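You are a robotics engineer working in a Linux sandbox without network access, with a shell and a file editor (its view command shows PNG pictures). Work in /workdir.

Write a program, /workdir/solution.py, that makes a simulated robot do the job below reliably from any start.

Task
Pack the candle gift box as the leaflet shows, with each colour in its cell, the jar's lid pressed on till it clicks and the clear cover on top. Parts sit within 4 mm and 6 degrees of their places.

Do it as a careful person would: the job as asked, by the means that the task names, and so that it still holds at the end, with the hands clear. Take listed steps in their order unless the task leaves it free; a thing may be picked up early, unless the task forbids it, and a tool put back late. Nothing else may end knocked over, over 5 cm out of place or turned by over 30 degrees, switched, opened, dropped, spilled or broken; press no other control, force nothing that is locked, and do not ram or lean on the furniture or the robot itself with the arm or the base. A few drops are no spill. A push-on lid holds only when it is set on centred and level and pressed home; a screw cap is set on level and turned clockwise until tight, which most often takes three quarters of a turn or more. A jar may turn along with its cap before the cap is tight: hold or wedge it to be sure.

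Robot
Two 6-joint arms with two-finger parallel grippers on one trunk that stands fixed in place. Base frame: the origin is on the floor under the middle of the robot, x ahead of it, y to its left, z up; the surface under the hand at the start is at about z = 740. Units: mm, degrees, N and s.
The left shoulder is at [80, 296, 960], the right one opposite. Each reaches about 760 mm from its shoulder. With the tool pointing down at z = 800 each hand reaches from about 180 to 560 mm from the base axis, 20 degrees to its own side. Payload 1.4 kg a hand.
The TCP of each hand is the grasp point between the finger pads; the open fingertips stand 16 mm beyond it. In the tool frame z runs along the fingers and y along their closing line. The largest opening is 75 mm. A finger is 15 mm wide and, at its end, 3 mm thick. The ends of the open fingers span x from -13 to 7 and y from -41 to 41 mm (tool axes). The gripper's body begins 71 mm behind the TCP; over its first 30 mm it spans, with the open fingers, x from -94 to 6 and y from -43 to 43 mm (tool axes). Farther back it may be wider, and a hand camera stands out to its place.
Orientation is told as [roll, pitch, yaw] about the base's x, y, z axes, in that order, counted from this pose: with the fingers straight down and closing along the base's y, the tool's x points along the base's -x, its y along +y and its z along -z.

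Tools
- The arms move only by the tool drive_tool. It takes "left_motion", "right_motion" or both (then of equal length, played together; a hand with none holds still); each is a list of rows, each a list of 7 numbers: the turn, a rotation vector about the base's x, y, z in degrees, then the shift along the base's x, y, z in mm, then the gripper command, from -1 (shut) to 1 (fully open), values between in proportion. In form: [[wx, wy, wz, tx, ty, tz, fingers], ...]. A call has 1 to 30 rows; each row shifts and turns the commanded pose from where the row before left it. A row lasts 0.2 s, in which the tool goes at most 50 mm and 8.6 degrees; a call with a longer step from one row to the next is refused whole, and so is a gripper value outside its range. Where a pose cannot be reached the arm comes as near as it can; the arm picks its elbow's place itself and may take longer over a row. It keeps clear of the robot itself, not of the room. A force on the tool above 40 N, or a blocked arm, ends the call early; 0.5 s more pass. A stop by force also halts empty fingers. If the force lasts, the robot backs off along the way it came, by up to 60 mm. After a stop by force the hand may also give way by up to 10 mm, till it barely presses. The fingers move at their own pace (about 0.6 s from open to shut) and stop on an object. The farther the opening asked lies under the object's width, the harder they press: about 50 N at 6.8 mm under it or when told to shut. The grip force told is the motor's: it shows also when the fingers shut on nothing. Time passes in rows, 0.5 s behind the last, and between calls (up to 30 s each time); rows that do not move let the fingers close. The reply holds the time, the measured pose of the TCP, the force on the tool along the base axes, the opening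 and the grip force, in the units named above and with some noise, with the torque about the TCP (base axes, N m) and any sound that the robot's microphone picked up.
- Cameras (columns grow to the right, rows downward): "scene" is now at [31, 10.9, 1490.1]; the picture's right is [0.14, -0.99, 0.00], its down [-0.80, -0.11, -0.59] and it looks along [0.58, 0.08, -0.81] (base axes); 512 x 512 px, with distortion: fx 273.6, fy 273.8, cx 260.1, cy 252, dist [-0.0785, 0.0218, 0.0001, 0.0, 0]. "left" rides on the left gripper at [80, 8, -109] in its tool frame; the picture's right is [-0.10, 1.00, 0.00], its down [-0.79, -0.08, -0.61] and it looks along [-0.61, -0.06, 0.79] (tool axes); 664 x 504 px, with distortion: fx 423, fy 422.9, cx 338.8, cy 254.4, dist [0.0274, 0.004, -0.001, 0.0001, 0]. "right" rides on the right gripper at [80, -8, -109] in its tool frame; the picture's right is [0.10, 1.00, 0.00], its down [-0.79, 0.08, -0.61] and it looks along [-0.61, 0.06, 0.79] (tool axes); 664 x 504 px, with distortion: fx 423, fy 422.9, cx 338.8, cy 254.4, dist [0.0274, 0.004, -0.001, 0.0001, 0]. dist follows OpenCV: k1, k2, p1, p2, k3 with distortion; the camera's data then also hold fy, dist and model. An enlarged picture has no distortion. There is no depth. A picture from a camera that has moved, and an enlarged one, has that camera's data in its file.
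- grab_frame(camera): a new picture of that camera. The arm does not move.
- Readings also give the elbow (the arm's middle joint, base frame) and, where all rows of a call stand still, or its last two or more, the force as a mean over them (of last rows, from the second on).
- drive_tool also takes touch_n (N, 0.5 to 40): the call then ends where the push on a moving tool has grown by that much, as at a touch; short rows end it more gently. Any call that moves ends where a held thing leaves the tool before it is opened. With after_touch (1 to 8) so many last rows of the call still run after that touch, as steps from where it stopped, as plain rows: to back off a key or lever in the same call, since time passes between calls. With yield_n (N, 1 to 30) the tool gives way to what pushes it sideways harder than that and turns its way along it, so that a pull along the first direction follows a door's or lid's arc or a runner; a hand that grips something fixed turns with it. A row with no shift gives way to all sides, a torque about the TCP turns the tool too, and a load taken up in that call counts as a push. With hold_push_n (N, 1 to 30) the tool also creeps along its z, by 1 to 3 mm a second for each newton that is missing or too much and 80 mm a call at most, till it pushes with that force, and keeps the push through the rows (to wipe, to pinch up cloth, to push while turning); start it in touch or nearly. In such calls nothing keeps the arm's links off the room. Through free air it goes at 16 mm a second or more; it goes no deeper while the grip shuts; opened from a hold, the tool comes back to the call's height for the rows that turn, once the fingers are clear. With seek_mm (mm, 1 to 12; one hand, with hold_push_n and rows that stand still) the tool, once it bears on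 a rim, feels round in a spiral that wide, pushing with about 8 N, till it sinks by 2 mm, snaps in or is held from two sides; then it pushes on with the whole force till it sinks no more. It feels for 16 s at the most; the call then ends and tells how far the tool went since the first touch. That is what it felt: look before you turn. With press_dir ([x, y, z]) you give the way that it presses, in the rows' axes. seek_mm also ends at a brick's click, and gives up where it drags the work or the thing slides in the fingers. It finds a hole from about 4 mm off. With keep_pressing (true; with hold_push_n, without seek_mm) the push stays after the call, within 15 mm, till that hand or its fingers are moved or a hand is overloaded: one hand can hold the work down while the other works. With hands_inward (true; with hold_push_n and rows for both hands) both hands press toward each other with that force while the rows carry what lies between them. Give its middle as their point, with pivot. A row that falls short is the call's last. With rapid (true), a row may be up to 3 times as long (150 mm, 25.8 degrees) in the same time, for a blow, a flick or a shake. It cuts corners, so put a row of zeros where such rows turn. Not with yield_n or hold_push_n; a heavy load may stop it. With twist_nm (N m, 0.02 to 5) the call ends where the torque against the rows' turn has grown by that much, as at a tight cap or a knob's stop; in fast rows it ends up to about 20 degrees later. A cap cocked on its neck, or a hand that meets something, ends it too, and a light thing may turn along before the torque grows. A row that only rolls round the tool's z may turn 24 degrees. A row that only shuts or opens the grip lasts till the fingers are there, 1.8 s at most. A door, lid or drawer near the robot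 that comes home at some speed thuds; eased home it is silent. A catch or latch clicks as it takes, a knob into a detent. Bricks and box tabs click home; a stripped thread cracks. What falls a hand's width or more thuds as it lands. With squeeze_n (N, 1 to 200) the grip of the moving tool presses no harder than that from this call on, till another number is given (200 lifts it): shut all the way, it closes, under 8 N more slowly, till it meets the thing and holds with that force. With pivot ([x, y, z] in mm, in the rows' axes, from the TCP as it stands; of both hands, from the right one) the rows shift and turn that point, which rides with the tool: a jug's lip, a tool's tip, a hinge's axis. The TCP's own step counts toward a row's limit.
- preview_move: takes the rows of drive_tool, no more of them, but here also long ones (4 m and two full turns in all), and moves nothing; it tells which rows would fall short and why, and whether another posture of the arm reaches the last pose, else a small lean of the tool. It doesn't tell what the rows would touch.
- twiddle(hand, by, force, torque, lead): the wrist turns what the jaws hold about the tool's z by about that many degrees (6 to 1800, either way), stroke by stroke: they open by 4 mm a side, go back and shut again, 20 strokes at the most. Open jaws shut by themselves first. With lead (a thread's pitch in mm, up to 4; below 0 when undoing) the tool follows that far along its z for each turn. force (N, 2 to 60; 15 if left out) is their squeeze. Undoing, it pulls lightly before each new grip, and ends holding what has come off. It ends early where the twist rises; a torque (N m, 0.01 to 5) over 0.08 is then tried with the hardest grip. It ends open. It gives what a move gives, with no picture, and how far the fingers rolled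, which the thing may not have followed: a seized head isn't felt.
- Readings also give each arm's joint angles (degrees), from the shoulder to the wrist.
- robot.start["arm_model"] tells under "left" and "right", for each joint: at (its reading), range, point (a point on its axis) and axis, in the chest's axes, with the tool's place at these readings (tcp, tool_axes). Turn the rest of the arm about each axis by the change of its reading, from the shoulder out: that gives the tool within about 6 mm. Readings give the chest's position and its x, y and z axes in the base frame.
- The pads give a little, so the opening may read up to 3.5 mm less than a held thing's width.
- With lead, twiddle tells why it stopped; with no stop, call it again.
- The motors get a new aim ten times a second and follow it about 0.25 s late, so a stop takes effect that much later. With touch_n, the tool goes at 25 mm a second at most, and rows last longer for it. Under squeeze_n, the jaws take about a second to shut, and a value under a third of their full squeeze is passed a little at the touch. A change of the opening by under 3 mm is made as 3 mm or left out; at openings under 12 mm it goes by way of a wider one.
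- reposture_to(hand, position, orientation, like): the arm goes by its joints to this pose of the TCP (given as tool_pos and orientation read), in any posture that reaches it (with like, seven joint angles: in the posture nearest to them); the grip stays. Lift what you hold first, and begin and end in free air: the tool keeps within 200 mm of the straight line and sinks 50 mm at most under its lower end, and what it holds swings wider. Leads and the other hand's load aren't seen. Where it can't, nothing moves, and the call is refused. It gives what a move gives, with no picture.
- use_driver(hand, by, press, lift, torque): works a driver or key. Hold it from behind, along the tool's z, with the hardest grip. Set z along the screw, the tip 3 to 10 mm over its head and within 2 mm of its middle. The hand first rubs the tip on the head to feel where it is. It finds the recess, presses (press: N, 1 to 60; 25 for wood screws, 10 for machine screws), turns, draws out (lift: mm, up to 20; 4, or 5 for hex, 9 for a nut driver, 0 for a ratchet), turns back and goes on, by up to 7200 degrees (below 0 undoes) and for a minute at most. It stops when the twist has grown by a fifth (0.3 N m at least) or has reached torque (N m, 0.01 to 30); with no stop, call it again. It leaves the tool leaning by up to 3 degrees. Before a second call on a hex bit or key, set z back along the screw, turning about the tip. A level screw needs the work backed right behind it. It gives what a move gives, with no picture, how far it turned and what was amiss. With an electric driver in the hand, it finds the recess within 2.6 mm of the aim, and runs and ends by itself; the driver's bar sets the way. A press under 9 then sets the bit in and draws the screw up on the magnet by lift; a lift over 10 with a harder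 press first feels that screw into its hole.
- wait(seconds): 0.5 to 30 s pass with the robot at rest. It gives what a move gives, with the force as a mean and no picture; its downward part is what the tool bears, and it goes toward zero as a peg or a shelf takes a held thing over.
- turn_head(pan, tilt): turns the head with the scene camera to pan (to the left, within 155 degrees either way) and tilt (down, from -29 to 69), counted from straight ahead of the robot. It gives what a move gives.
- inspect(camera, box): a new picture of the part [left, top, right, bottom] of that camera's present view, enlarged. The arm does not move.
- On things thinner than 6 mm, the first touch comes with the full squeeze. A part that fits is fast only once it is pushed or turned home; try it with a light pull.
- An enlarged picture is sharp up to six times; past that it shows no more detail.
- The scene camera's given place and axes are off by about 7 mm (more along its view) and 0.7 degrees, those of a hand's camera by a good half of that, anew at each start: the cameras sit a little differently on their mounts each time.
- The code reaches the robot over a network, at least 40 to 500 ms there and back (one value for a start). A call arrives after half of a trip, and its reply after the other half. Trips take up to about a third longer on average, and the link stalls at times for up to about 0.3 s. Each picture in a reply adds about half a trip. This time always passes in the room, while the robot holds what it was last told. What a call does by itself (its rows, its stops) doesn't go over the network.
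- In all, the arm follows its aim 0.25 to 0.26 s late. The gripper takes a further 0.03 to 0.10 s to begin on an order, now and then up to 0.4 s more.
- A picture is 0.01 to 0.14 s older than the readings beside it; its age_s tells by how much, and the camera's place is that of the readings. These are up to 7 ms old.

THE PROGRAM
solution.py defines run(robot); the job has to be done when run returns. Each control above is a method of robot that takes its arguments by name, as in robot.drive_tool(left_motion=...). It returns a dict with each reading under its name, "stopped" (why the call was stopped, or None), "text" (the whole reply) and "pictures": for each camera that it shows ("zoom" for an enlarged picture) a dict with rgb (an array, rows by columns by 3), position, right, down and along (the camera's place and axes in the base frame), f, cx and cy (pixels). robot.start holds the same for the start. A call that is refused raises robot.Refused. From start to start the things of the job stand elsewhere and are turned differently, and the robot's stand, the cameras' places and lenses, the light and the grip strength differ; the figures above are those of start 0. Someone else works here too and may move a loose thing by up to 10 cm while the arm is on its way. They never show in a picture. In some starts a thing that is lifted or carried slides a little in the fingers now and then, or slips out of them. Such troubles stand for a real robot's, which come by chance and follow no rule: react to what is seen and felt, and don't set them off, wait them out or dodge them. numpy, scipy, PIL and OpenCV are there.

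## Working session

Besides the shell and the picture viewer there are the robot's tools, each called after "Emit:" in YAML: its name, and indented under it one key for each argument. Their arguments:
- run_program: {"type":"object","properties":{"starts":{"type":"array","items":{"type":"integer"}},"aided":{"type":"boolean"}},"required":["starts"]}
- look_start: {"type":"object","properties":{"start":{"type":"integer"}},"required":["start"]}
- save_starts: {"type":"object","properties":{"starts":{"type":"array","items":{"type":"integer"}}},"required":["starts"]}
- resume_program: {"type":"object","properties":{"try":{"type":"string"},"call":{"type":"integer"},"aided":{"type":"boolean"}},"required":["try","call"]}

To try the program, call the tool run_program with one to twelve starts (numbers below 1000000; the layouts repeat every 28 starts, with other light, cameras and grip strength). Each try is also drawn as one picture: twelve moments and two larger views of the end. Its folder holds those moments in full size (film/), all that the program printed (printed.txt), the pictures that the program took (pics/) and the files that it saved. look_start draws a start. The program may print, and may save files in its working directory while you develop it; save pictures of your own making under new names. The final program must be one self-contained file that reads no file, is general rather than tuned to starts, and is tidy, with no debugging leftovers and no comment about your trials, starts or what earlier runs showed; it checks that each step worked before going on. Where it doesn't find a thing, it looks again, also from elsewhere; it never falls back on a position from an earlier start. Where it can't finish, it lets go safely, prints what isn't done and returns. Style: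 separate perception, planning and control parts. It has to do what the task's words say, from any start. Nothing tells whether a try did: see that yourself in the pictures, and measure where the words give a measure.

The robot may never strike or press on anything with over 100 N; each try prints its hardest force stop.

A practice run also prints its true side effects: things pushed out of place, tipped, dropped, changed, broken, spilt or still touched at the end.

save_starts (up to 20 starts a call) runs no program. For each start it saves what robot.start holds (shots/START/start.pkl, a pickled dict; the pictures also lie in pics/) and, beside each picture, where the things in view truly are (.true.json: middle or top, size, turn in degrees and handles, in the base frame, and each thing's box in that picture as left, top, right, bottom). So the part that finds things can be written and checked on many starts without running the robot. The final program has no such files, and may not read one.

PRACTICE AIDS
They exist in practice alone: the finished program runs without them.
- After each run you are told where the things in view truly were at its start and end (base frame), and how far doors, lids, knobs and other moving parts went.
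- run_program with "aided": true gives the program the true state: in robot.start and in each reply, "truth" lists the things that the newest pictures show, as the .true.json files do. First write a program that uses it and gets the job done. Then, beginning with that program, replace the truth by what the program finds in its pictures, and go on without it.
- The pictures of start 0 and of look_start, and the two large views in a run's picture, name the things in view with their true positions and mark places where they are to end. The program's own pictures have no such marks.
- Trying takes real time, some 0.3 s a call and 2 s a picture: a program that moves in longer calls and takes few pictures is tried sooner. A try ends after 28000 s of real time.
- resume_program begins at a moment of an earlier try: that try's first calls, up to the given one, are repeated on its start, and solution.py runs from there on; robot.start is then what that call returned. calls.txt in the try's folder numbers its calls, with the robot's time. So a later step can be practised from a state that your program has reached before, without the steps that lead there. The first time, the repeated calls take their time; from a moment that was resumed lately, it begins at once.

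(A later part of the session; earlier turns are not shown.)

Emit:
run_program:
  starts: [134,114,115,116,117,118,119,120,121,122,123,124]

```text
start 134: the program ran to its end; ended at 906 s after 537 calls; force stops 0; side effects: none; picture: runs/039_start134/film.png
truly, at the start (base frame, mm): short card divider middle [433.0, 345.0, 766.0], turned 0.0 degrees; short card divider middle [433.0, 312.0, 766.0], turned 0.0 degrees; long card divider middle [433.0, 279.0, 766.0], turned 0.0 degrees; long card divider middle [433.0, 246.0, 766.0], turned 0.0 degrees; pink tulip gift candle middle [266.0, 26.0, 776.0], turned 39.0 degrees; pink tulip gift candle middle [471.0, -215.0, 776.0], turned -81.0 degrees; green tulip gift candle middle [388.0, -35.0, 776.0], turned -90.0 degrees; green tulip gift candle middle [224.0, -194.0, 767.0], turned -6.0 degrees; orange tulip gift candle middle [322.0, -286.0, 776.0], turned 70.0 degrees; orange tulip gift candle middle [291.0, 112.0, 776.0], turned -162.0 degrees; blue tulip gift candle middle [255.0, -69.0, 776.0], turned -104.0 degrees; blue tulip gift candle middle [468.0, -35.0, 776.0], turned -90.0 degrees; white jar candle middle [313.0, -184.0, 773.0], turned 153.0 degrees; clear box cover middle [419.0, 572.0, 794.0], turned 82.0 degrees; wooden jar lid middle [404.0, -290.0, 757.0], turned 21.0 degrees; gift box board middle [398.0, 140.0, 751.0], turned -90.0 degrees
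truly, at the end (base frame, mm): short card divider middle [400.0, 117.0, 771.0], turned -90.0 degrees; short card divider middle [462.0, 116.0, 771.0], turned -90.0 degrees; long card divider middle [431.0, 87.0, 771.0], turned 0.0 degrees; long card divider middle [431.0, 145.0, 771.0], turned -1.0 degrees; pink tulip gift candle middle [492.0, 59.0, 781.0], turned 90.0 degrees; pink tulip gift candle middle [370.0, 175.0, 781.0], turned -30.0 degrees; green tulip gift candle middle [492.0, 117.0, 781.0], turned -90.0 degrees; green tulip gift candle middle [369.0, 116.0, 781.0], turned -151.0 degrees; orange tulip gift candle middle [369.0, 59.0, 781.0], turned 90.0 degrees; orange tulip gift candle middle [493.0, 172.0, 781.0], turned -150.0 degrees; blue tulip gift candle middle [432.0, 56.0, 781.0], turned -149.0 degrees; blue tulip gift candle middle [431.0, 174.0, 781.0], turned -90.0 degrees; white jar candle middle [432.0, 116.0, 778.0], turned 158.0 degrees; clear box cover middle [432.0, 116.0, 799.0], turned -90.0 degrees; wooden jar lid middle [432.0, 116.0, 804.0], turned 72.0 degrees
The gift box is packed.

start 114: the program ran to its end; ended at 914 s after 534 calls; force stops 0; side effects: none; picture: runs/039_start114/film.png
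truly, at the start (base frame, mm): short card divider middle [483.0, 245.0, 766.0], turned 0.0 degrees; short card divider middle [483.0, 212.0, 766.0], turned 0.0 degrees; long card divider middle [483.0, 179.0, 766.0], turned 0.0 degrees; long card divider middle [483.0, 146.0, 766.0], turned 0.0 degrees; pink tulip gift candle middle [431.0, -330.0, 776.0], turned -10.0 degrees; pink tulip gift candle middle [457.0, -141.0, 776.0], turned -91.0 degrees; green tulip gift candle middle [352.0, -342.0, 776.0], turned 102.0 degrees; green tulip gift candle middle [427.0, -247.0, 776.0], turned -156.0 degrees; orange tulip gift candle middle [390.0, -466.0, 759.0], turned -170.0 degrees; orange tulip gift candle middle [319.0, -253.0, 776.0], turned 56.0 degrees; blue tulip gift candle middle [330.0, 25.0, 776.0], turned -115.0 degrees; blue tulip gift candle middle [518.0, -135.0, 776.0], turned -90.0 degrees; white jar candle middle [281.0, -70.0, 769.0], turned -126.0 degrees; clear box cover middle [408.0, 401.0, 794.0], turned 67.0 degrees; wooden jar lid middle [478.0, -411.0, 754.0], turned 153.0 degrees; shallow pink gift box middle [483.0, 15.0, 768.0], turned -90.0 degrees
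truly, at the end (base frame, mm): short card divider middle [451.0, 16.0, 771.0], turned -91.0 degrees; short card divider middle [513.0, 15.0, 771.0], turned -91.0 degrees; long card divider middle [481.0, -14.0, 771.0], turned 0.0 degrees; long card divider middle [482.0, 44.0, 771.0], turned 0.0 degrees; pink tulip gift candle middle [420.0, 75.0, 781.0], turned 93.0 degrees; pink tulip gift candle middle [544.0, -45.0, 781.0], turned -93.0 degrees; green tulip gift candle middle [542.0, 13.0, 781.0], turned 149.0 degrees; green tulip gift candle middle [421.0, 15.0, 781.0], turned -90.0 degrees; orange tulip gift candle middle [419.0, -42.0, 781.0], turned 34.0 degrees; orange tulip gift candle middle [542.0, 74.0, 781.0], turned 90.0 degrees; blue tulip gift candle middle [481.0, 73.0, 781.0], turned -91.0 degrees; blue tulip gift candle middle [482.0, -43.0, 781.0], turned -30.0 degrees; white jar candle middle [482.0, 14.0, 778.0], turned -98.0 degrees; clear box cover middle [483.0, 16.0, 799.0], turned -90.0 degrees; wooden jar lid middle [482.0, 14.0, 804.0], turned -81.0 degrees
The gift box is packed.

start 115: the program ran to its end; ended at 896 s after 486 calls; force stops 0; side effects: none; picture: runs/039_start115/film.png
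truly, at the start (base frame, mm): short card divider middle [483.0, 195.0, 766.0], turned 0.0 degrees; short card divider middle [483.0, 162.0, 766.0], turned 0.0 degrees; long card divider middle [483.0, 129.0, 766.0], turned 0.0 degrees; long card divider middle [483.0, 96.0, 766.0], turned 0.0 degrees; pink tulip gift candle middle [410.0, -185.0, 776.0], turned -39.0 degrees; pink tulip gift candle middle [275.0, -100.0, 767.0], turned -166.0 degrees; green tulip gift candle middle [280.0, -199.0, 767.0], turned -152.0 degrees; green tulip gift candle middle [349.0, -277.0, 776.0], turned 22.0 degrees; orange tulip gift candle middle [456.0, -418.0, 776.0], turned -90.0 degrees; orange tulip gift candle middle [381.0, -438.0, 776.0], turned -56.0 degrees; blue tulip gift candle middle [277.0, -398.0, 767.0], turned -153.0 degrees; blue tulip gift candle middle [514.0, -305.0, 776.0], turned 112.0 degrees; white jar candle middle [438.0, -261.0, 773.0], turned -90.0 degrees; clear box cover middle [481.0, 360.0, 794.0], turned 157.0 degrees; wooden jar lid middle [542.0, -413.0, 757.0], turned 131.0 degrees
truly, at the end (base frame, mm): short card divider middle [512.0, -34.0, 771.0], turned -90.0 degrees; short card divider middle [450.0, -34.0, 771.0], turned -90.0 degrees; long card divider middle [482.0, -63.0, 771.0], turned 0.0 degrees; long card divider middle [481.0, -5.0, 771.0], turned 0.0 degrees; pink tulip gift candle middle [545.0, -91.0, 781.0], turned -30.0 degrees; pink tulip gift candle middle [421.0, 22.0, 781.0], turned -149.0 degrees; green tulip gift candle middle [421.0, -36.0, 781.0], turned 151.0 degrees; green tulip gift candle middle [544.0, -34.0, 781.0], turned 90.0 degrees; orange tulip gift candle middle [542.0, 22.0, 781.0], turned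 -30.0 degrees; orange tulip gift candle middle [420.0, -93.0, 781.0], turned 30.0 degrees; blue tulip gift candle middle [483.0, -93.0, 781.0], turned -30.0 degrees; blue tulip gift candle middle [481.0, 24.0, 781.0], turned 150.0 degrees; white jar candle middle [482.0, -35.0, 778.0], turned -50.0 degrees; clear box cover middle [482.0, -35.0, 799.0], turned 91.0 degrees; wooden jar lid middle [482.0, -35.0, 804.0], turned 171.0 degrees
The gift box is packed.

start 116: the program ran to its end; ended at 816 s after 496 calls; force stops 0; side effects: none; picture: runs/039_start116/film.png
truly, at the start (base frame, mm): short card divider middle [433.0, 195.0, 766.0], turned 0.0 degrees; short card divider middle [433.0, 162.0, 766.0], turned 0.0 degrees; long card divider middle [433.0, 129.0, 766.0], turned 0.0 degrees; long card divider middle [433.0, 96.0, 766.0], turned 0.0 degrees; pink tulip gift candle middle [305.0, -333.0, 776.0], turned 77.0 degrees; pink tulip gift candle middle [532.0, -400.0, 776.0], turned 0.0 degrees; green tulip gift candle middle [288.0, -35.0, 776.0], turned -71.0 degrees; green tulip gift candle middle [253.0, -112.0, 776.0], turned 29.0 degrees; orange tulip gift candle middle [432.0, -422.0, 776.0], turned -136.0 degrees; orange tulip gift candle middle [352.0, -417.0, 776.0], turned 109.0 degrees; blue tulip gift candle middle [225.0, -331.0, 767.0], turned -102.0 degrees; blue tulip gift candle middle [434.0, -175.0, 776.0], turned 114.0 degrees; white jar candle middle [223.0, -230.0, 768.0], turned 127.0 degrees; clear box cover middle [361.0, 372.0, 794.0], turned 90.0 degrees; wooden jar lid middle [379.0, -264.0, 757.0], turned -82.0 degrees; gift box board middle [398.0, -10.0, 751.0], turned -90.0 degrees
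truly, at the end (base frame, mm): short card divider middle [464.0, -37.0, 771.0], turned -90.0 degrees; short card divider middle [402.0, -37.0, 771.0], turned -90.0 degrees; long card divider middle [432.0, -66.0, 771.0], turned 0.0 degrees; long card divider middle [433.0, -8.0, 771.0], turned 0.0 degrees; pink tulip gift candle middle [494.0, -94.0, 781.0], turned -150.0 degrees; pink tulip gift candle middle [372.0, 23.0, 781.0], turned 30.0 degrees; green tulip gift candle middle [495.0, -35.0, 781.0], turned -90.0 degrees; green tulip gift candle middle [371.0, -36.0, 781.0], turned -29.0 degrees; orange tulip gift candle middle [495.0, 21.0, 781.0], turned -90.0 degrees; orange tulip gift candle middle [372.0, -93.0, 781.0], turned 150.0 degrees; blue tulip gift candle middle [434.0, -95.0, 781.0], turned -89.0 degrees; blue tulip gift candle middle [433.0, 22.0, 781.0], turned 151.0 degrees; white jar candle middle [432.0, -36.0, 778.0], turned -132.0 degrees; clear box cover middle [433.0, -36.0, 799.0], turned -90.0 degrees; wooden jar lid middle [432.0, -36.0, 804.0], turned -74.0 degrees
The gift box is packed.

start 117: the program ran to its end; ended at 1034 s after 571 calls; force stops 0; side effects: none; picture: runs/039_start117/film.png
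truly, at the start (base frame, mm): short card divider middle [433.0, 295.0, 766.0], turned 0.0 degrees; short card divider middle [433.0, 262.0, 766.0], turned 0.0 degrees; long card divider middle [433.0, 229.0, 766.0], turned 0.0 degrees; long card divider middle [433.0, 196.0, 766.0], turned 0.0 degrees; pink tulip gift candle middle [256.0, 20.0, 776.0], turned -33.0 degrees; pink tulip gift candle middle [433.0, -251.0, 776.0], turned 87.0 degrees; green tulip gift candle middle [371.0, -77.0, 776.0], turned 167.0 degrees; green tulip gift candle middle [294.0, -404.0, 759.0], turned 7.0 degrees; orange tulip gift candle middle [469.0, -405.0, 759.0], turned -159.0 degrees; orange tulip gift candle middle [226.0, -112.0, 767.0], turned -14.0 degrees; blue tulip gift candle middle [319.0, -203.0, 776.0], turned -139.0 degrees; blue tulip gift candle middle [509.0, -284.0, 776.0], turned -69.0 degrees; white jar candle middle [460.0, -115.0, 773.0], turned -62.0 degrees; clear box cover middle [358.0, 432.0, 794.0], turned 169.0 degrees; wooden jar lid middle [229.0, -202.0, 749.0], turned 112.0 degrees; gift box board middle [398.0, 90.0, 751.0], turned -90.0 degrees
truly, at the end (base frame, mm): short card divider middle [402.0, 65.0, 771.0], turned -90.0 degrees; short card divider middle [464.0, 65.0, 771.0], turned -90.0 degrees; long card divider middle [433.0, 36.0, 771.0], turned 0.0 degrees; long card divider middle [433.0, 95.0, 771.0], turned 0.0 degrees; pink tulip gift candle middle [372.0, 126.0, 781.0], turned 90.0 degrees; pink tulip gift candle middle [495.0, 8.0, 781.0], turned 150.0 degrees; green tulip gift candle middle [494.0, 67.0, 781.0], turned 150.0 degrees; green tulip gift candle middle [371.0, 68.0, 781.0], turned 146.0 degrees; orange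 tulip gift candle middle [371.0, 7.0, 781.0], turned 30.0 degrees; orange tulip gift candle middle [496.0, 123.0, 781.0], turned -144.0 degrees; blue tulip gift candle middle [434.0, 8.0, 781.0], turned -149.0 degrees; blue tulip gift candle middle [434.0, 123.0, 781.0], turned -29.0 degrees; white jar candle middle [432.0, 66.0, 778.0], turned -28.0 degrees; clear box cover middle [434.0, 65.0, 799.0], turned 90.0 degrees; wooden jar lid middle [432.0, 66.0, 804.0], turned 153.0 degrees
The gift box is packed.

start 118: the program ran to its end; ended at 859 s after 501 calls; force stops 0; side effects: none; picture: runs/039_start118/film.png
truly, at the start (base frame, mm): short card divider middle [533.0, 345.0, 766.0], turned 0.0 degrees; short card divider middle [533.0, 312.0, 766.0], turned 0.0 degrees; long card divider middle [533.0, 279.0, 766.0], turned 0.0 degrees; long card divider middle [533.0, 246.0, 766.0], turned 0.0 degrees; pink tulip gift candle middle [359.0, 59.0, 776.0], turned -162.0 degrees; pink tulip gift candle middle [326.0, -24.0, 767.0], turned 101.0 degrees; green tulip gift candle middle [449.0, -37.0, 776.0], turned 87.0 degrees; green tulip gift candle middle [504.0, -199.0, 776.0], turned -2.0 degrees; orange tulip gift candle middle [568.0, -187.0, 776.0], turned -90.0 degrees; orange tulip gift candle middle [355.0, -111.0, 776.0], turned -61.0 degrees; blue tulip gift candle middle [362.0, -231.0, 776.0], turned 106.0 degrees; blue tulip gift candle middle [460.0, -298.0, 776.0], turned -93.0 degrees; white jar candle middle [488.0, -111.0, 773.0], turned -90.0 degrees; clear box cover middle [543.0, 498.0, 794.0], turned -123.0 degrees; wooden jar lid middle [568.0, -266.0, 757.0], turned 107.0 degrees
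truly, at the end (base frame, mm): short card divider middle [503.0, 116.0, 771.0], turned -90.0 degrees; short card divider middle [565.0, 117.0, 771.0], turned -90.0 degrees; long card divider middle [534.0, 87.0, 771.0], turned 1.0 degrees; long card divider middle [534.0, 145.0, 771.0], turned 0.0 degrees; pink tulip gift candle middle [597.0, 57.0, 781.0], turned -150.0 degrees; pink tulip gift candle middle [471.0, 174.0, 781.0], turned 90.0 degrees; green tulip gift candle middle [596.0, 117.0, 781.0], turned 90.0 degrees; green tulip gift candle middle [473.0, 114.0, 781.0], turned 30.0 degrees; orange tulip gift candle middle [474.0, 58.0, 781.0], turned -27.0 degrees; orange tulip gift candle middle [597.0, 174.0, 781.0], turned -30.0 degrees; blue tulip gift candle middle [535.0, 175.0, 781.0], turned 90.0 degrees; blue tulip gift candle middle [534.0, 57.0, 781.0], turned -29.0 degrees; white jar candle middle [533.0, 117.0, 778.0], turned -99.0 degrees; clear box cover middle [535.0, 115.0, 799.0], turned 90.0 degrees; wooden jar lid middle [533.0, 117.0, 804.0], turned 160.0 degrees
The gift box is packed.

start 119: the program ran to its end; ended at 1213 s after 707 calls; force stops 3, the hardest at 40 N; side effects: none; picture: runs/039_start119/film.png
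truly, at the start (base frame, mm): short card divider middle [533.0, 195.0, 766.0], turned 0.0 degrees; short card divider middle [533.0, 162.0, 766.0], turned 0.0 degrees; long card divider middle [533.0, 129.0, 766.0], turned 0.0 degrees; long card divider middle [533.0, 96.0, 766.0], turned 0.0 degrees; pink tulip gift candle middle [402.0, -408.0, 776.0], turned -2.0 degrees; pink tulip gift candle middle [509.0, -266.0, 776.0], turned -6.0 degrees; green tulip gift candle middle [407.0, -249.0, 776.0], turned 135.0 degrees; green tulip gift candle middle [547.0, -448.0, 776.0], turned 177.0 degrees; orange tulip gift candle middle [332.0, -262.0, 767.0], turned 160.0 degrees; blue tulip gift candle middle [440.0, -330.0, 776.0], turned 62.0 degrees; blue tulip gift candle middle [384.0, -46.0, 776.0], turned -52.0 degrees; white jar candle middle [369.0, -165.0, 773.0], turned -21.0 degrees; clear box cover middle [573.0, 318.0, 794.0], turned -179.0 degrees; shallow pink gift box middle [533.0, -35.0, 768.0], turned -90.0 degrees; gift box board middle [498.0, -10.0, 751.0], turned -90.0 degrees
truly, at the end (base frame, mm): short card divider middle [500.0, -33.0, 771.0], turned -90.0 degrees; short card divider middle [562.0, -33.0, 771.0], turned -90.0 degrees; long card divider middle [531.0, -4.0, 771.0], turned 0.0 degrees; long card divider middle [531.0, -62.0, 771.0], turned 0.0 degrees; pink tulip gift candle middle [471.0, 23.0, 781.0], turned 90.0 degrees; pink tulip gift candle middle [594.0, -91.0, 781.0], turned 30.0 degrees; green tulip gift candle middle [469.0, -33.0, 781.0], turned 150.0 degrees; green tulip gift candle middle [593.0, -35.0, 781.0], turned -90.0 degrees; orange tulip gift candle middle [470.0, -91.0, 781.0], turned -150.0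 degrees; orange tulip gift candle middle [592.0, 24.0, 781.0], turned -90.0 degrees; blue tulip gift candle middle [532.0, -92.0, 781.0], turned 90.0 degrees; blue tulip gift candle middle [532.0, 25.0, 781.0], turned -29.0 degrees; white jar candle middle [530.0, -33.0, 778.0], turned 9.0 degrees; clear box cover middle [531.0, -33.0, 799.0], turned 90.0 degrees; wooden jar lid middle [530.0, -33.0, 804.0], turned 4.0 degrees
The gift box is packed.

start 120: the program ran to its end; ended at 881 s after 531 calls; force stops 0; side effects: none; picture: runs/039_start120/film.png
truly, at the start (base frame, mm): short card divider middle [533.0, 295.0, 766.0], turned 0.0 degrees; short card divider middle [533.0, 262.0, 766.0], turned 0.0 degrees; long card divider middle [533.0, 229.0, 766.0], turned 0.0 degrees; long card divider middle [533.0, 196.0, 766.0], turned 0.0 degrees; pink tulip gift candle middle [565.0, -105.0, 776.0], turned -2.0 degrees; pink tulip gift candle middle [576.0, -336.0, 776.0], turned -61.0 degrees; green tulip gift candle middle [325.0, 16.0, 767.0], turned -171.0 degrees; green tulip gift candle middle [402.0, -345.0, 776.0], turned -62.0 degrees; orange tulip gift candle middle [580.0, -266.0, 776.0], turned 167.0 degrees; orange tulip gift candle middle [418.0, -240.0, 776.0], turned -149.0 degrees; blue tulip gift candle middle [494.0, -237.0, 776.0], turned 97.0 degrees; blue tulip gift candle middle [352.0, 88.0, 776.0], turned 150.0 degrees; white jar candle middle [488.0, -161.0, 773.0], turned -90.0 degrees; clear box cover middle [482.0, 501.0, 794.0], turned -115.0 degrees; wooden jar lid middle [493.0, -80.0, 757.0], turned 44.0 degrees
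truly, at the end (base frame, mm): short card divider middle [559.0, 67.0, 771.0], turned -90.0 degrees; short card divider middle [497.0, 67.0, 771.0], turned -90.0 degrees; long card divider middle [528.0, 38.0, 771.0], turned 0.0 degrees; long card divider middle [528.0, 97.0, 771.0], turned 0.0 degrees; pink tulip gift candle middle [589.0, 9.0, 781.0], turned 29.0 degrees; pink tulip gift candle middle [466.0, 126.0, 781.0], turned -28.0 degrees; green tulip gift candle middle [590.0, 67.0, 781.0], turned -150.0 degrees; green tulip gift candle middle [466.0, 67.0, 781.0], turned -29.0 degrees; orange tulip gift candle middle [468.0, 10.0, 781.0], turned -150.0 degrees; orange tulip gift candle middle [591.0, 126.0, 781.0], turned -151.0 degrees; blue tulip gift candle middle [529.0, 9.0, 781.0], turned 150.0 degrees; blue tulip gift candle middle [528.0, 125.0, 781.0], turned 150.0 degrees; white jar candle middle [527.0, 67.0, 778.0], turned -60.0 degrees; clear box cover middle [527.0, 66.0, 799.0], turned 90.0 degrees; wooden jar lid middle [527.0, 67.0, 804.0], turned 55.0 degrees
The gift box is packed.

start 121: the program ran to its end; ended at 1165 s after 679 calls; force stops 0; side effects: none; picture: runs/039_start121/film.png
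truly, at the start (base frame, mm): short card divider middle [483.0, 295.0, 766.0], turned 0.0 degrees; short card divider middle [483.0, 262.0, 766.0], turned 0.0 degrees; long card divider middle [483.0, 229.0, 766.0], turned 0.0 degrees; long card divider middle [483.0, 196.0, 766.0], turned 0.0 degrees; pink tulip gift candle middle [505.0, -151.0, 776.0], turned -101.0 degrees; pink tulip gift candle middle [304.0, 16.0, 776.0], turned -26.0 degrees; green tulip gift candle middle [438.0, -85.0, 776.0], turned -90.0 degrees; green tulip gift candle middle [420.0, -276.0, 776.0], turned 96.0 degrees; orange tulip gift candle middle [509.0, -403.0, 759.0], turned -20.0 degrees; orange tulip gift candle middle [319.0, -187.0, 776.0], turned -61.0 degrees; blue tulip gift candle middle [332.0, -346.0, 776.0], turned 123.0 degrees; blue tulip gift candle middle [518.0, -85.0, 776.0], turned -90.0 degrees; white jar candle middle [492.0, -221.0, 773.0], turned -102.0 degrees; clear box cover middle [507.0, 513.0, 792.0], turned -92.0 degrees; wooden jar lid middle [287.0, -62.0, 753.0], turned -94.0 degrees
truly, at the end (base frame, mm): short card divider middle [511.0, 66.0, 771.0], turned -90.0 degrees; short card divider middle [449.0, 66.0, 771.0], turned -90.0 degrees; long card divider middle [480.0, 36.0, 771.0], turned 0.0 degrees; long card divider middle [481.0, 94.0, 771.0], turned 0.0 degrees; pink tulip gift candle middle [542.0, 8.0, 781.0], turned -90.0 degrees; pink tulip gift candle middle [418.0, 123.0, 781.0], turned -30.0 degrees; green tulip gift candle middle [541.0, 66.0, 781.0], turned -90.0 degrees; green tulip gift candle middle [419.0, 65.0, 781.0], turned 151.0 degrees; orange tulip gift candle middle [418.0, 8.0, 781.0], turned 30.0 degrees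; orange tulip gift candle middle [542.0, 122.0, 781.0], turned -30.0 degrees; blue tulip gift candle middle [482.0, 8.0, 781.0], turned -151.0 degrees; blue tulip gift candle middle [480.0, 122.0, 781.0], turned -90.0 degrees; white jar candle middle [481.0, 67.0, 778.0], turned -55.0 degrees; clear box cover middle [479.0, 64.0, 799.0], turned 90.0 degrees; wooden jar lid middle [481.0, 66.0, 804.0], turned -100.0 degrees
The gift box is packed.

start 122: the program ran to its end; ended at 857 s after 506 calls; force stops 0; side effects: none; picture: runs/039_start122/film.png
truly, at the start (base frame, mm): short card divider middle [483.0, 245.0, 766.0], turned 0.0 degrees; short card divider middle [483.0, 212.0, 766.0], turned 0.0 degrees; long card divider middle [483.0, 179.0, 766.0], turned 0.0 degrees; long card divider middle [483.0, 146.0, 766.0], turned 0.0 degrees; pink tulip gift candle middle [334.0, -111.0, 776.0], turned -65.0 degrees; pink tulip gift candle middle [370.0, -352.0, 776.0], turned 106.0 degrees; green tulip gift candle middle [278.0, -376.0, 767.0], turned -12.0 degrees; green tulip gift candle middle [594.0, -352.0, 776.0], turned -16.0 degrees; orange tulip gift candle middle [427.0, -271.0, 776.0], turned 56.0 degrees; orange tulip gift candle middle [440.0, -149.0, 776.0], turned 165.0 degrees; blue tulip gift candle middle [331.0, -226.0, 776.0], turned -47.0 degrees; blue tulip gift candle middle [518.0, -135.0, 776.0], turned -90.0 degrees; white jar candle middle [519.0, -202.0, 773.0], turned -39.0 degrees; clear box cover middle [419.0, 445.0, 794.0], turned 144.0 degrees; wooden jar lid middle [482.0, -355.0, 757.0], turned 50.0 degrees
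truly, at the end (base frame, mm): short card divider middle [450.0, 15.0, 771.0], turned -90.0 degrees; short card divider middle [512.0, 14.0, 771.0], turned -90.0 degrees; long card divider middle [481.0, -14.0, 771.0], turned 0.0 degrees; long card divider middle [481.0, 43.0, 771.0], turned 0.0 degrees; pink tulip gift candle middle [418.0, 74.0, 781.0], turned -30.0 degrees; pink tulip gift candle middle [544.0, -42.0, 781.0], turned 150.0 degrees; green tulip gift candle middle [420.0, 15.0, 781.0], turned -29.0 degrees; green tulip gift candle middle [543.0, 15.0, 781.0], turned 30.0 degrees; orange tulip gift candle middle [419.0, -43.0, 781.0], turned 90.0 degrees; orange tulip gift candle middle [544.0, 71.0, 781.0], turned 149.0 degrees; blue tulip gift candle middle [481.0, -43.0, 781.0], turned -30.0 degrees; blue tulip gift candle middle [483.0, 73.0, 781.0], turned -30.0 degrees; white jar candle middle [483.0, 16.0, 778.0], turned 1.0 degrees; clear box cover middle [482.0, 15.0, 799.0], turned 90.0 degrees; wooden jar lid middle [483.0, 16.0, 804.0], turned 99.0 degrees
The gift box is packed.

start 123: the program ran to its end; ended at 1203 s after 707 calls; force stops 0; side effects: none; picture: runs/039_start123/film.png
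truly, at the start (base frame, mm): short card divider middle [533.0, 295.0, 766.0], turned 0.0 degrees; short card divider middle [533.0, 262.0, 766.0], turned 0.0 degrees; long card divider middle [533.0, 229.0, 766.0], turned 0.0 degrees; long card divider middle [533.0, 196.0, 766.0], turned 0.0 degrees; pink tulip gift candle middle [391.0, -124.0, 776.0], turned -121.0 degrees; pink tulip gift candle middle [568.0, -161.0, 776.0], turned -90.0 degrees; green tulip gift candle middle [440.0, -321.0, 776.0], turned -42.0 degrees; green tulip gift candle middle [448.0, -238.0, 776.0], turned -163.0 degrees; orange tulip gift candle middle [568.0, -237.0, 776.0], turned -90.0 degrees; orange tulip gift candle middle [544.0, -305.0, 776.0], turned -87.0 degrees; blue tulip gift candle middle [363.0, -241.0, 776.0], turned 43.0 degrees; blue tulip gift candle middle [554.0, -94.0, 776.0], turned 169.0 degrees; white jar candle middle [473.0, -141.0, 773.0], turned 149.0 degrees; clear box cover middle [542.0, 453.0, 794.0], turned 60.0 degrees; wooden jar lid middle [657.0, -273.0, 754.0], turned 47.0 degrees
truly, at the end (base frame, mm): short card divider middle [498.0, 65.0, 771.0], turned -90.0 degrees; short card divider middle [560.0, 65.0, 771.0], turned -90.0 degrees; long card divider middle [530.0, 35.0, 771.0], turned 0.0 degrees; long card divider middle [530.0, 94.0, 771.0], turned 0.0 degrees; pink tulip gift candle middle [594.0, 8.0, 781.0], turned -90.0 degrees; pink tulip gift candle middle [470.0, 123.0, 781.0], turned -30.0 degrees; green tulip gift candle middle [592.0, 67.0, 781.0], turned -30.0 degrees; green tulip gift candle middle [469.0, 65.0, 781.0], turned -149.0 degrees; orange tulip gift candle middle [592.0, 123.0, 781.0], turned -30.0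 degrees; orange tulip gift candle middle [469.0, 9.0, 781.0], turned -30.0 degrees; blue tulip gift candle middle [532.0, 122.0, 781.0], turned 29.0 degrees; blue tulip gift candle middle [530.0, 7.0, 781.0], turned -150.0 degrees; white jar candle middle [531.0, 64.0, 778.0], turned 178.0 degrees; clear box cover middle [531.0, 64.0, 799.0], turned -90.0 degrees; wooden jar lid middle [531.0, 64.0, 804.0], turned -43.0 degrees
The gift box is packed.

start 124: the program ran to its end; ended at 1076 s after 545 calls; force stops 0; side effects: none; picture: runs/039_start124/film.png
truly, at the start (base frame, mm): short card divider middle [533.0, 195.0, 766.0], turned 0.0 degrees; short card divider middle [533.0, 162.0, 766.0], turned 0.0 degrees; long card divider middle [533.0, 129.0, 766.0], turned 0.0 degrees; long card divider middle [533.0, 96.0, 766.0], turned 0.0 degrees; pink tulip gift candle middle [368.0, -185.0, 776.0], turned 4.0 degrees; pink tulip gift candle middle [499.0, -182.0, 776.0], turned 16.0 degrees; green tulip gift candle middle [394.0, -422.0, 776.0], turned 73.0 degrees; green tulip gift candle middle [454.0, -333.0, 776.0], turned 92.0 degrees; orange tulip gift candle middle [378.0, -339.0, 776.0], turned 93.0 degrees; orange tulip gift candle middle [354.0, -264.0, 776.0], turned 41.0 degrees; blue tulip gift candle middle [704.0, -367.0, 759.0], turned -91.0 degrees; blue tulip gift candle middle [379.0, -100.0, 776.0], turned -79.0 degrees; white jar candle middle [508.0, -261.0, 773.0], turned 41.0 degrees; clear box cover middle [440.0, 353.0, 794.0], turned -29.0 degrees; wooden jar lid middle [553.0, -401.0, 757.0], turned -92.0 degrees
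truly, at the end (base frame, mm): short card divider middle [502.0, -36.0, 771.0], turned -90.0 degrees; short card divider middle [564.0, -36.0, 771.0], turned -90.0 degrees; long card divider middle [533.0, -66.0, 771.0], turned 0.0 degrees; long card divider middle [533.0, -7.0, 771.0], turned 0.0 degrees; pink tulip gift candle middle [470.0, 21.0, 781.0], turned 31.0 degrees; pink tulip gift candle middle [594.0, -95.0, 781.0], turned 30.0 degrees; green tulip gift candle middle [595.0, -38.0, 781.0], turned 150.0 degrees; green tulip gift candle middle [471.0, -37.0, 781.0], turned 151.0 degrees; orange tulip gift candle middle [595.0, 23.0, 781.0], turned 150.0 degrees; orange tulip gift candle middle [471.0, -95.0, 781.0], turned 90.0 degrees; blue tulip gift candle middle [532.0, -94.0, 781.0], turned -89.0 degrees; blue tulip gift candle middle [532.0, 21.0, 781.0], turned -87.0 degrees; white jar candle middle [534.0, -35.0, 778.0], turned 86.0 degrees; clear box cover middle [533.0, -37.0, 799.0], turned -90.0 degrees; wooden jar lid middle [534.0, -35.0, 804.0], turned -51.0 degrees
The gift box is packed.
```

```bash
cd /workdir; ls runs | tail -15; for d in runs/039_start*; do echo "$d reposture=$(grep -c reposture $d/calls.txt) same=$(cmp -s $d/solution.py solution.py && echo yes || echo no)"; done; echo; cat runs/039_start119/printed.txt | tail -40
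```

```text
038_start112
038_start113
038_start159
039_start114
039_start115
039_start116
039_start117
039_start118
039_start119
039_start120
039_start121
039_start122
039_start123
039_start124
039_start134
runs/039_start114 reposture=4 same=yes
runs/039_start115 reposture=2 same=yes
runs/039_start116 reposture=16 same=yes
runs/039_start117 reposture=3 same=yes
runs/039_start118 reposture=2 same=yes
runs/039_start119 reposture=6 same=yes
runs/039_start120 reposture=3 same=yes
runs/039_start121 reposture=2 same=yes
runs/039_start122 reposture=2 same=yes
runs/039_start123 reposture=2 same=yes
runs/039_start124 reposture=2 same=yes
runs/039_start134 reposture=2 same=yes

The gift box is packed.
```

```bash
cd /workdir; ls runs/039_start119; wc -l solution.py; head -c 1500 runs/039_start119/calls.txt; echo; grep -n -i -E "stop|force" runs/039_start119/calls.txt | head -20
```

```text
calls.txt
film
film.png
pics
printed.txt
solution.py
2678 solution.py
1 0.8 s reposture_to
2 4.4 s drive_tool
3 5.2 s reposture_to
4 9.3 s drive_tool
5 10.4 s turn_head
6 10.5 s grab_frame
7 10.7 s inspect
8 11.0 s inspect
9 11.2 s inspect
10 11.4 s inspect
11 13.2 s inspect
12 14.9 s inspect
13 16.7 s inspect
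14 16.9 s inspect
15 17.1 s inspect
16 17.2 s inspect
17 19.7 s drive_tool
18 25.4 s drive_tool
19 25.5 s grab_frame
20 29.0 s drive_tool
21 29.1 s grab_frame
22 33.5 s drive_tool
23 33.6 s grab_frame
24 39.9 s drive_tool
25 40.9 s drive_tool
26 45.9 s drive_tool
27 46.0 s grab_frame
28 49.7 s drive_tool
29 49.8 s grab_frame
30 55.0 s drive_tool
31 55.1 s grab_frame
32 58.1 s drive_tool
33 58.2 s grab_frame
34 63.4 s drive_tool
35 64.9 s drive_tool
36 70.3 s drive_tool
37 70.4 s grab_frame
38 72.5 s drive_tool
39 73.9 s drive_tool
40 76.1 s drive_tool
41 76.2 s grab_frame
42 77.7 s drive_tool
43 79.9 s drive_tool
44 82.3 s drive_tool
45 87.9 s drive_tool
46 88.0 s grab_frame
47 88.2 s inspect
48 91.1 s drive_tool
49 92.7 s drive_tool
50 92.8 s grab_frame
51 93.0 s inspect
52 94.9 s drive_tool
53 96.0 s drive_tool
54 97.0 s drive_tool
55 98.0 s drive_tool
56 99.2 s drive_tool
57 100.2 s drive_tool
58 101.3 s drive_tool
59 102.3 s drive_tool
60 104.5 s drive_tool
61 106.1 s drive_tool
62 108.7 s drive_tool
63 110.3 s drive_tool
64 110.4 s grab_frame
65 110.6 s inspect
66 112.7 s drive_tool
67 115.1 s drive_tool
68 116.5 s drive_tool
69 118.8 s drive_tool
70 125.0 s drive_tool
71 125.1 s inspect
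72 125.3 s inspect
73 125.4 s inspect
74 126.8
```

```bash
cd /workdir; for s in 114 116 117 119 120; do echo "== $s"; cat runs/039_start$s/printed.txt; grep -n -B2 -A1 reposture runs/039_start$s/calls.txt | tr '\n' '|' | cut -c1-1500; echo; tail -1 runs/039_start$s/calls.txt; done; grep -n "reposture" solution.py
```

```text
== 114
The gift box is packed.
1:1 0.8 s reposture_to|2-2 4.3 s drive_tool|3:3 5.1 s reposture_to|4-4 9.1 s drive_tool|--|295-295 499.2 s drive_tool|296-296 501.1 s drive_tool|297:297 501.9 s reposture_to|298-298 506.4 s drive_tool|--|471-471 811.8 s drive_tool|472-472 813.8 s drive_tool|473:473 814.5 s reposture_to|474-474 816.1 s drive_tool|

534 913.9 s inspect
== 116
The gift box is packed.
1:1 0.8 s reposture_to|2-2 6.0 s drive_tool|3:3 6.8 s reposture_to|4-4 11.0 s drive_tool|--|165-165 285.6 s drive_tool|166-166 287.2 s drive_tool|167:167 288.1 s reposture_to|168-168 288.2 s grab_frame|169-169 289.1 s drive_tool|170:170 289.9 s reposture_to|171-171 290.8 s drive_tool|172:172 291.6 s reposture_to|173-173 292.4 s drive_tool|174:174 293.2 s reposture_to|175-175 294.4 s drive_tool|176:176 295.3 s reposture_to|177-177 296.3 s drive_tool|178:178 297.1 s reposture_to|179-179 297.9 s drive_tool|180:180 298.7 s reposture_to|181-181 299.5 s drive_tool|182:182 300.3 s reposture_to|183-183 301.1 s drive_tool|184:184 301.9 s reposture_to|185-185 302.8 s drive_tool|186:186 303.6 s reposture_to|187-187 304.4 s drive_tool|188:188 305.2 s reposture_to|189-189 306.0 s drive_tool|190:190 306.8 s reposture_to|191-191 307.6 s drive_tool|192:192 308.5 s reposture_to|193-193 309.3 s drive_tool|194:194 310.1 s reposture_to|195-195 312.7 s drive_tool|

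496 816.3 s inspect
== 117
The gift box is packed.
1:1 0.8 s reposture_to|2-2 5.1 s drive_tool|3:3 6.0 s reposture_to|4-4 9.6 s drive_tool|--|536-536 974.5 s drive_tool|537-537 977.1 s drive_tool|538:538 978.0 s reposture_to|539-539 982.3 s drive_tool|

571 1033.4 s inspect
== 119
The gift box is packed.
1:1 0.8 s reposture_to|2-2 4.4 s drive_tool|3:3 5.2 s reposture_to|4-4 9.3 s drive_tool|--|553-553 940.2 s grab_frame|554-554 942.7 s drive_tool|555:555 943.5 s reposture_to|556-556 945.4 s drive_tool|557:557 946.3 s reposture_to|558-558 949.2 s drive_tool|559:559 950.0 s reposture_to|560-560 955.3 s drive_tool|--|596-596 1021.2 s drive_tool|597-597 1023.7 s drive_tool|598:598 1024.5 s reposture_to|599-599 1026.7 s drive_tool|

707 1212.9 s inspect
== 120
The gift box is packed.
1:1 0.8 s reposture_to|2-2 4.5 s drive_tool|3:3 5.3 s reposture_to|4-4 8.9 s drive_tool|--|465-465 770.0 s drive_tool|466-466 771.9 s drive_tool|467:467 772.6 s reposture_to|468-468 778.7 s drive_tool|

531 880.7 s inspect
2040:            self.read(self.robot.reposture_to(hand=self.hand, position=self.command[:3, 3].tolist(),
```

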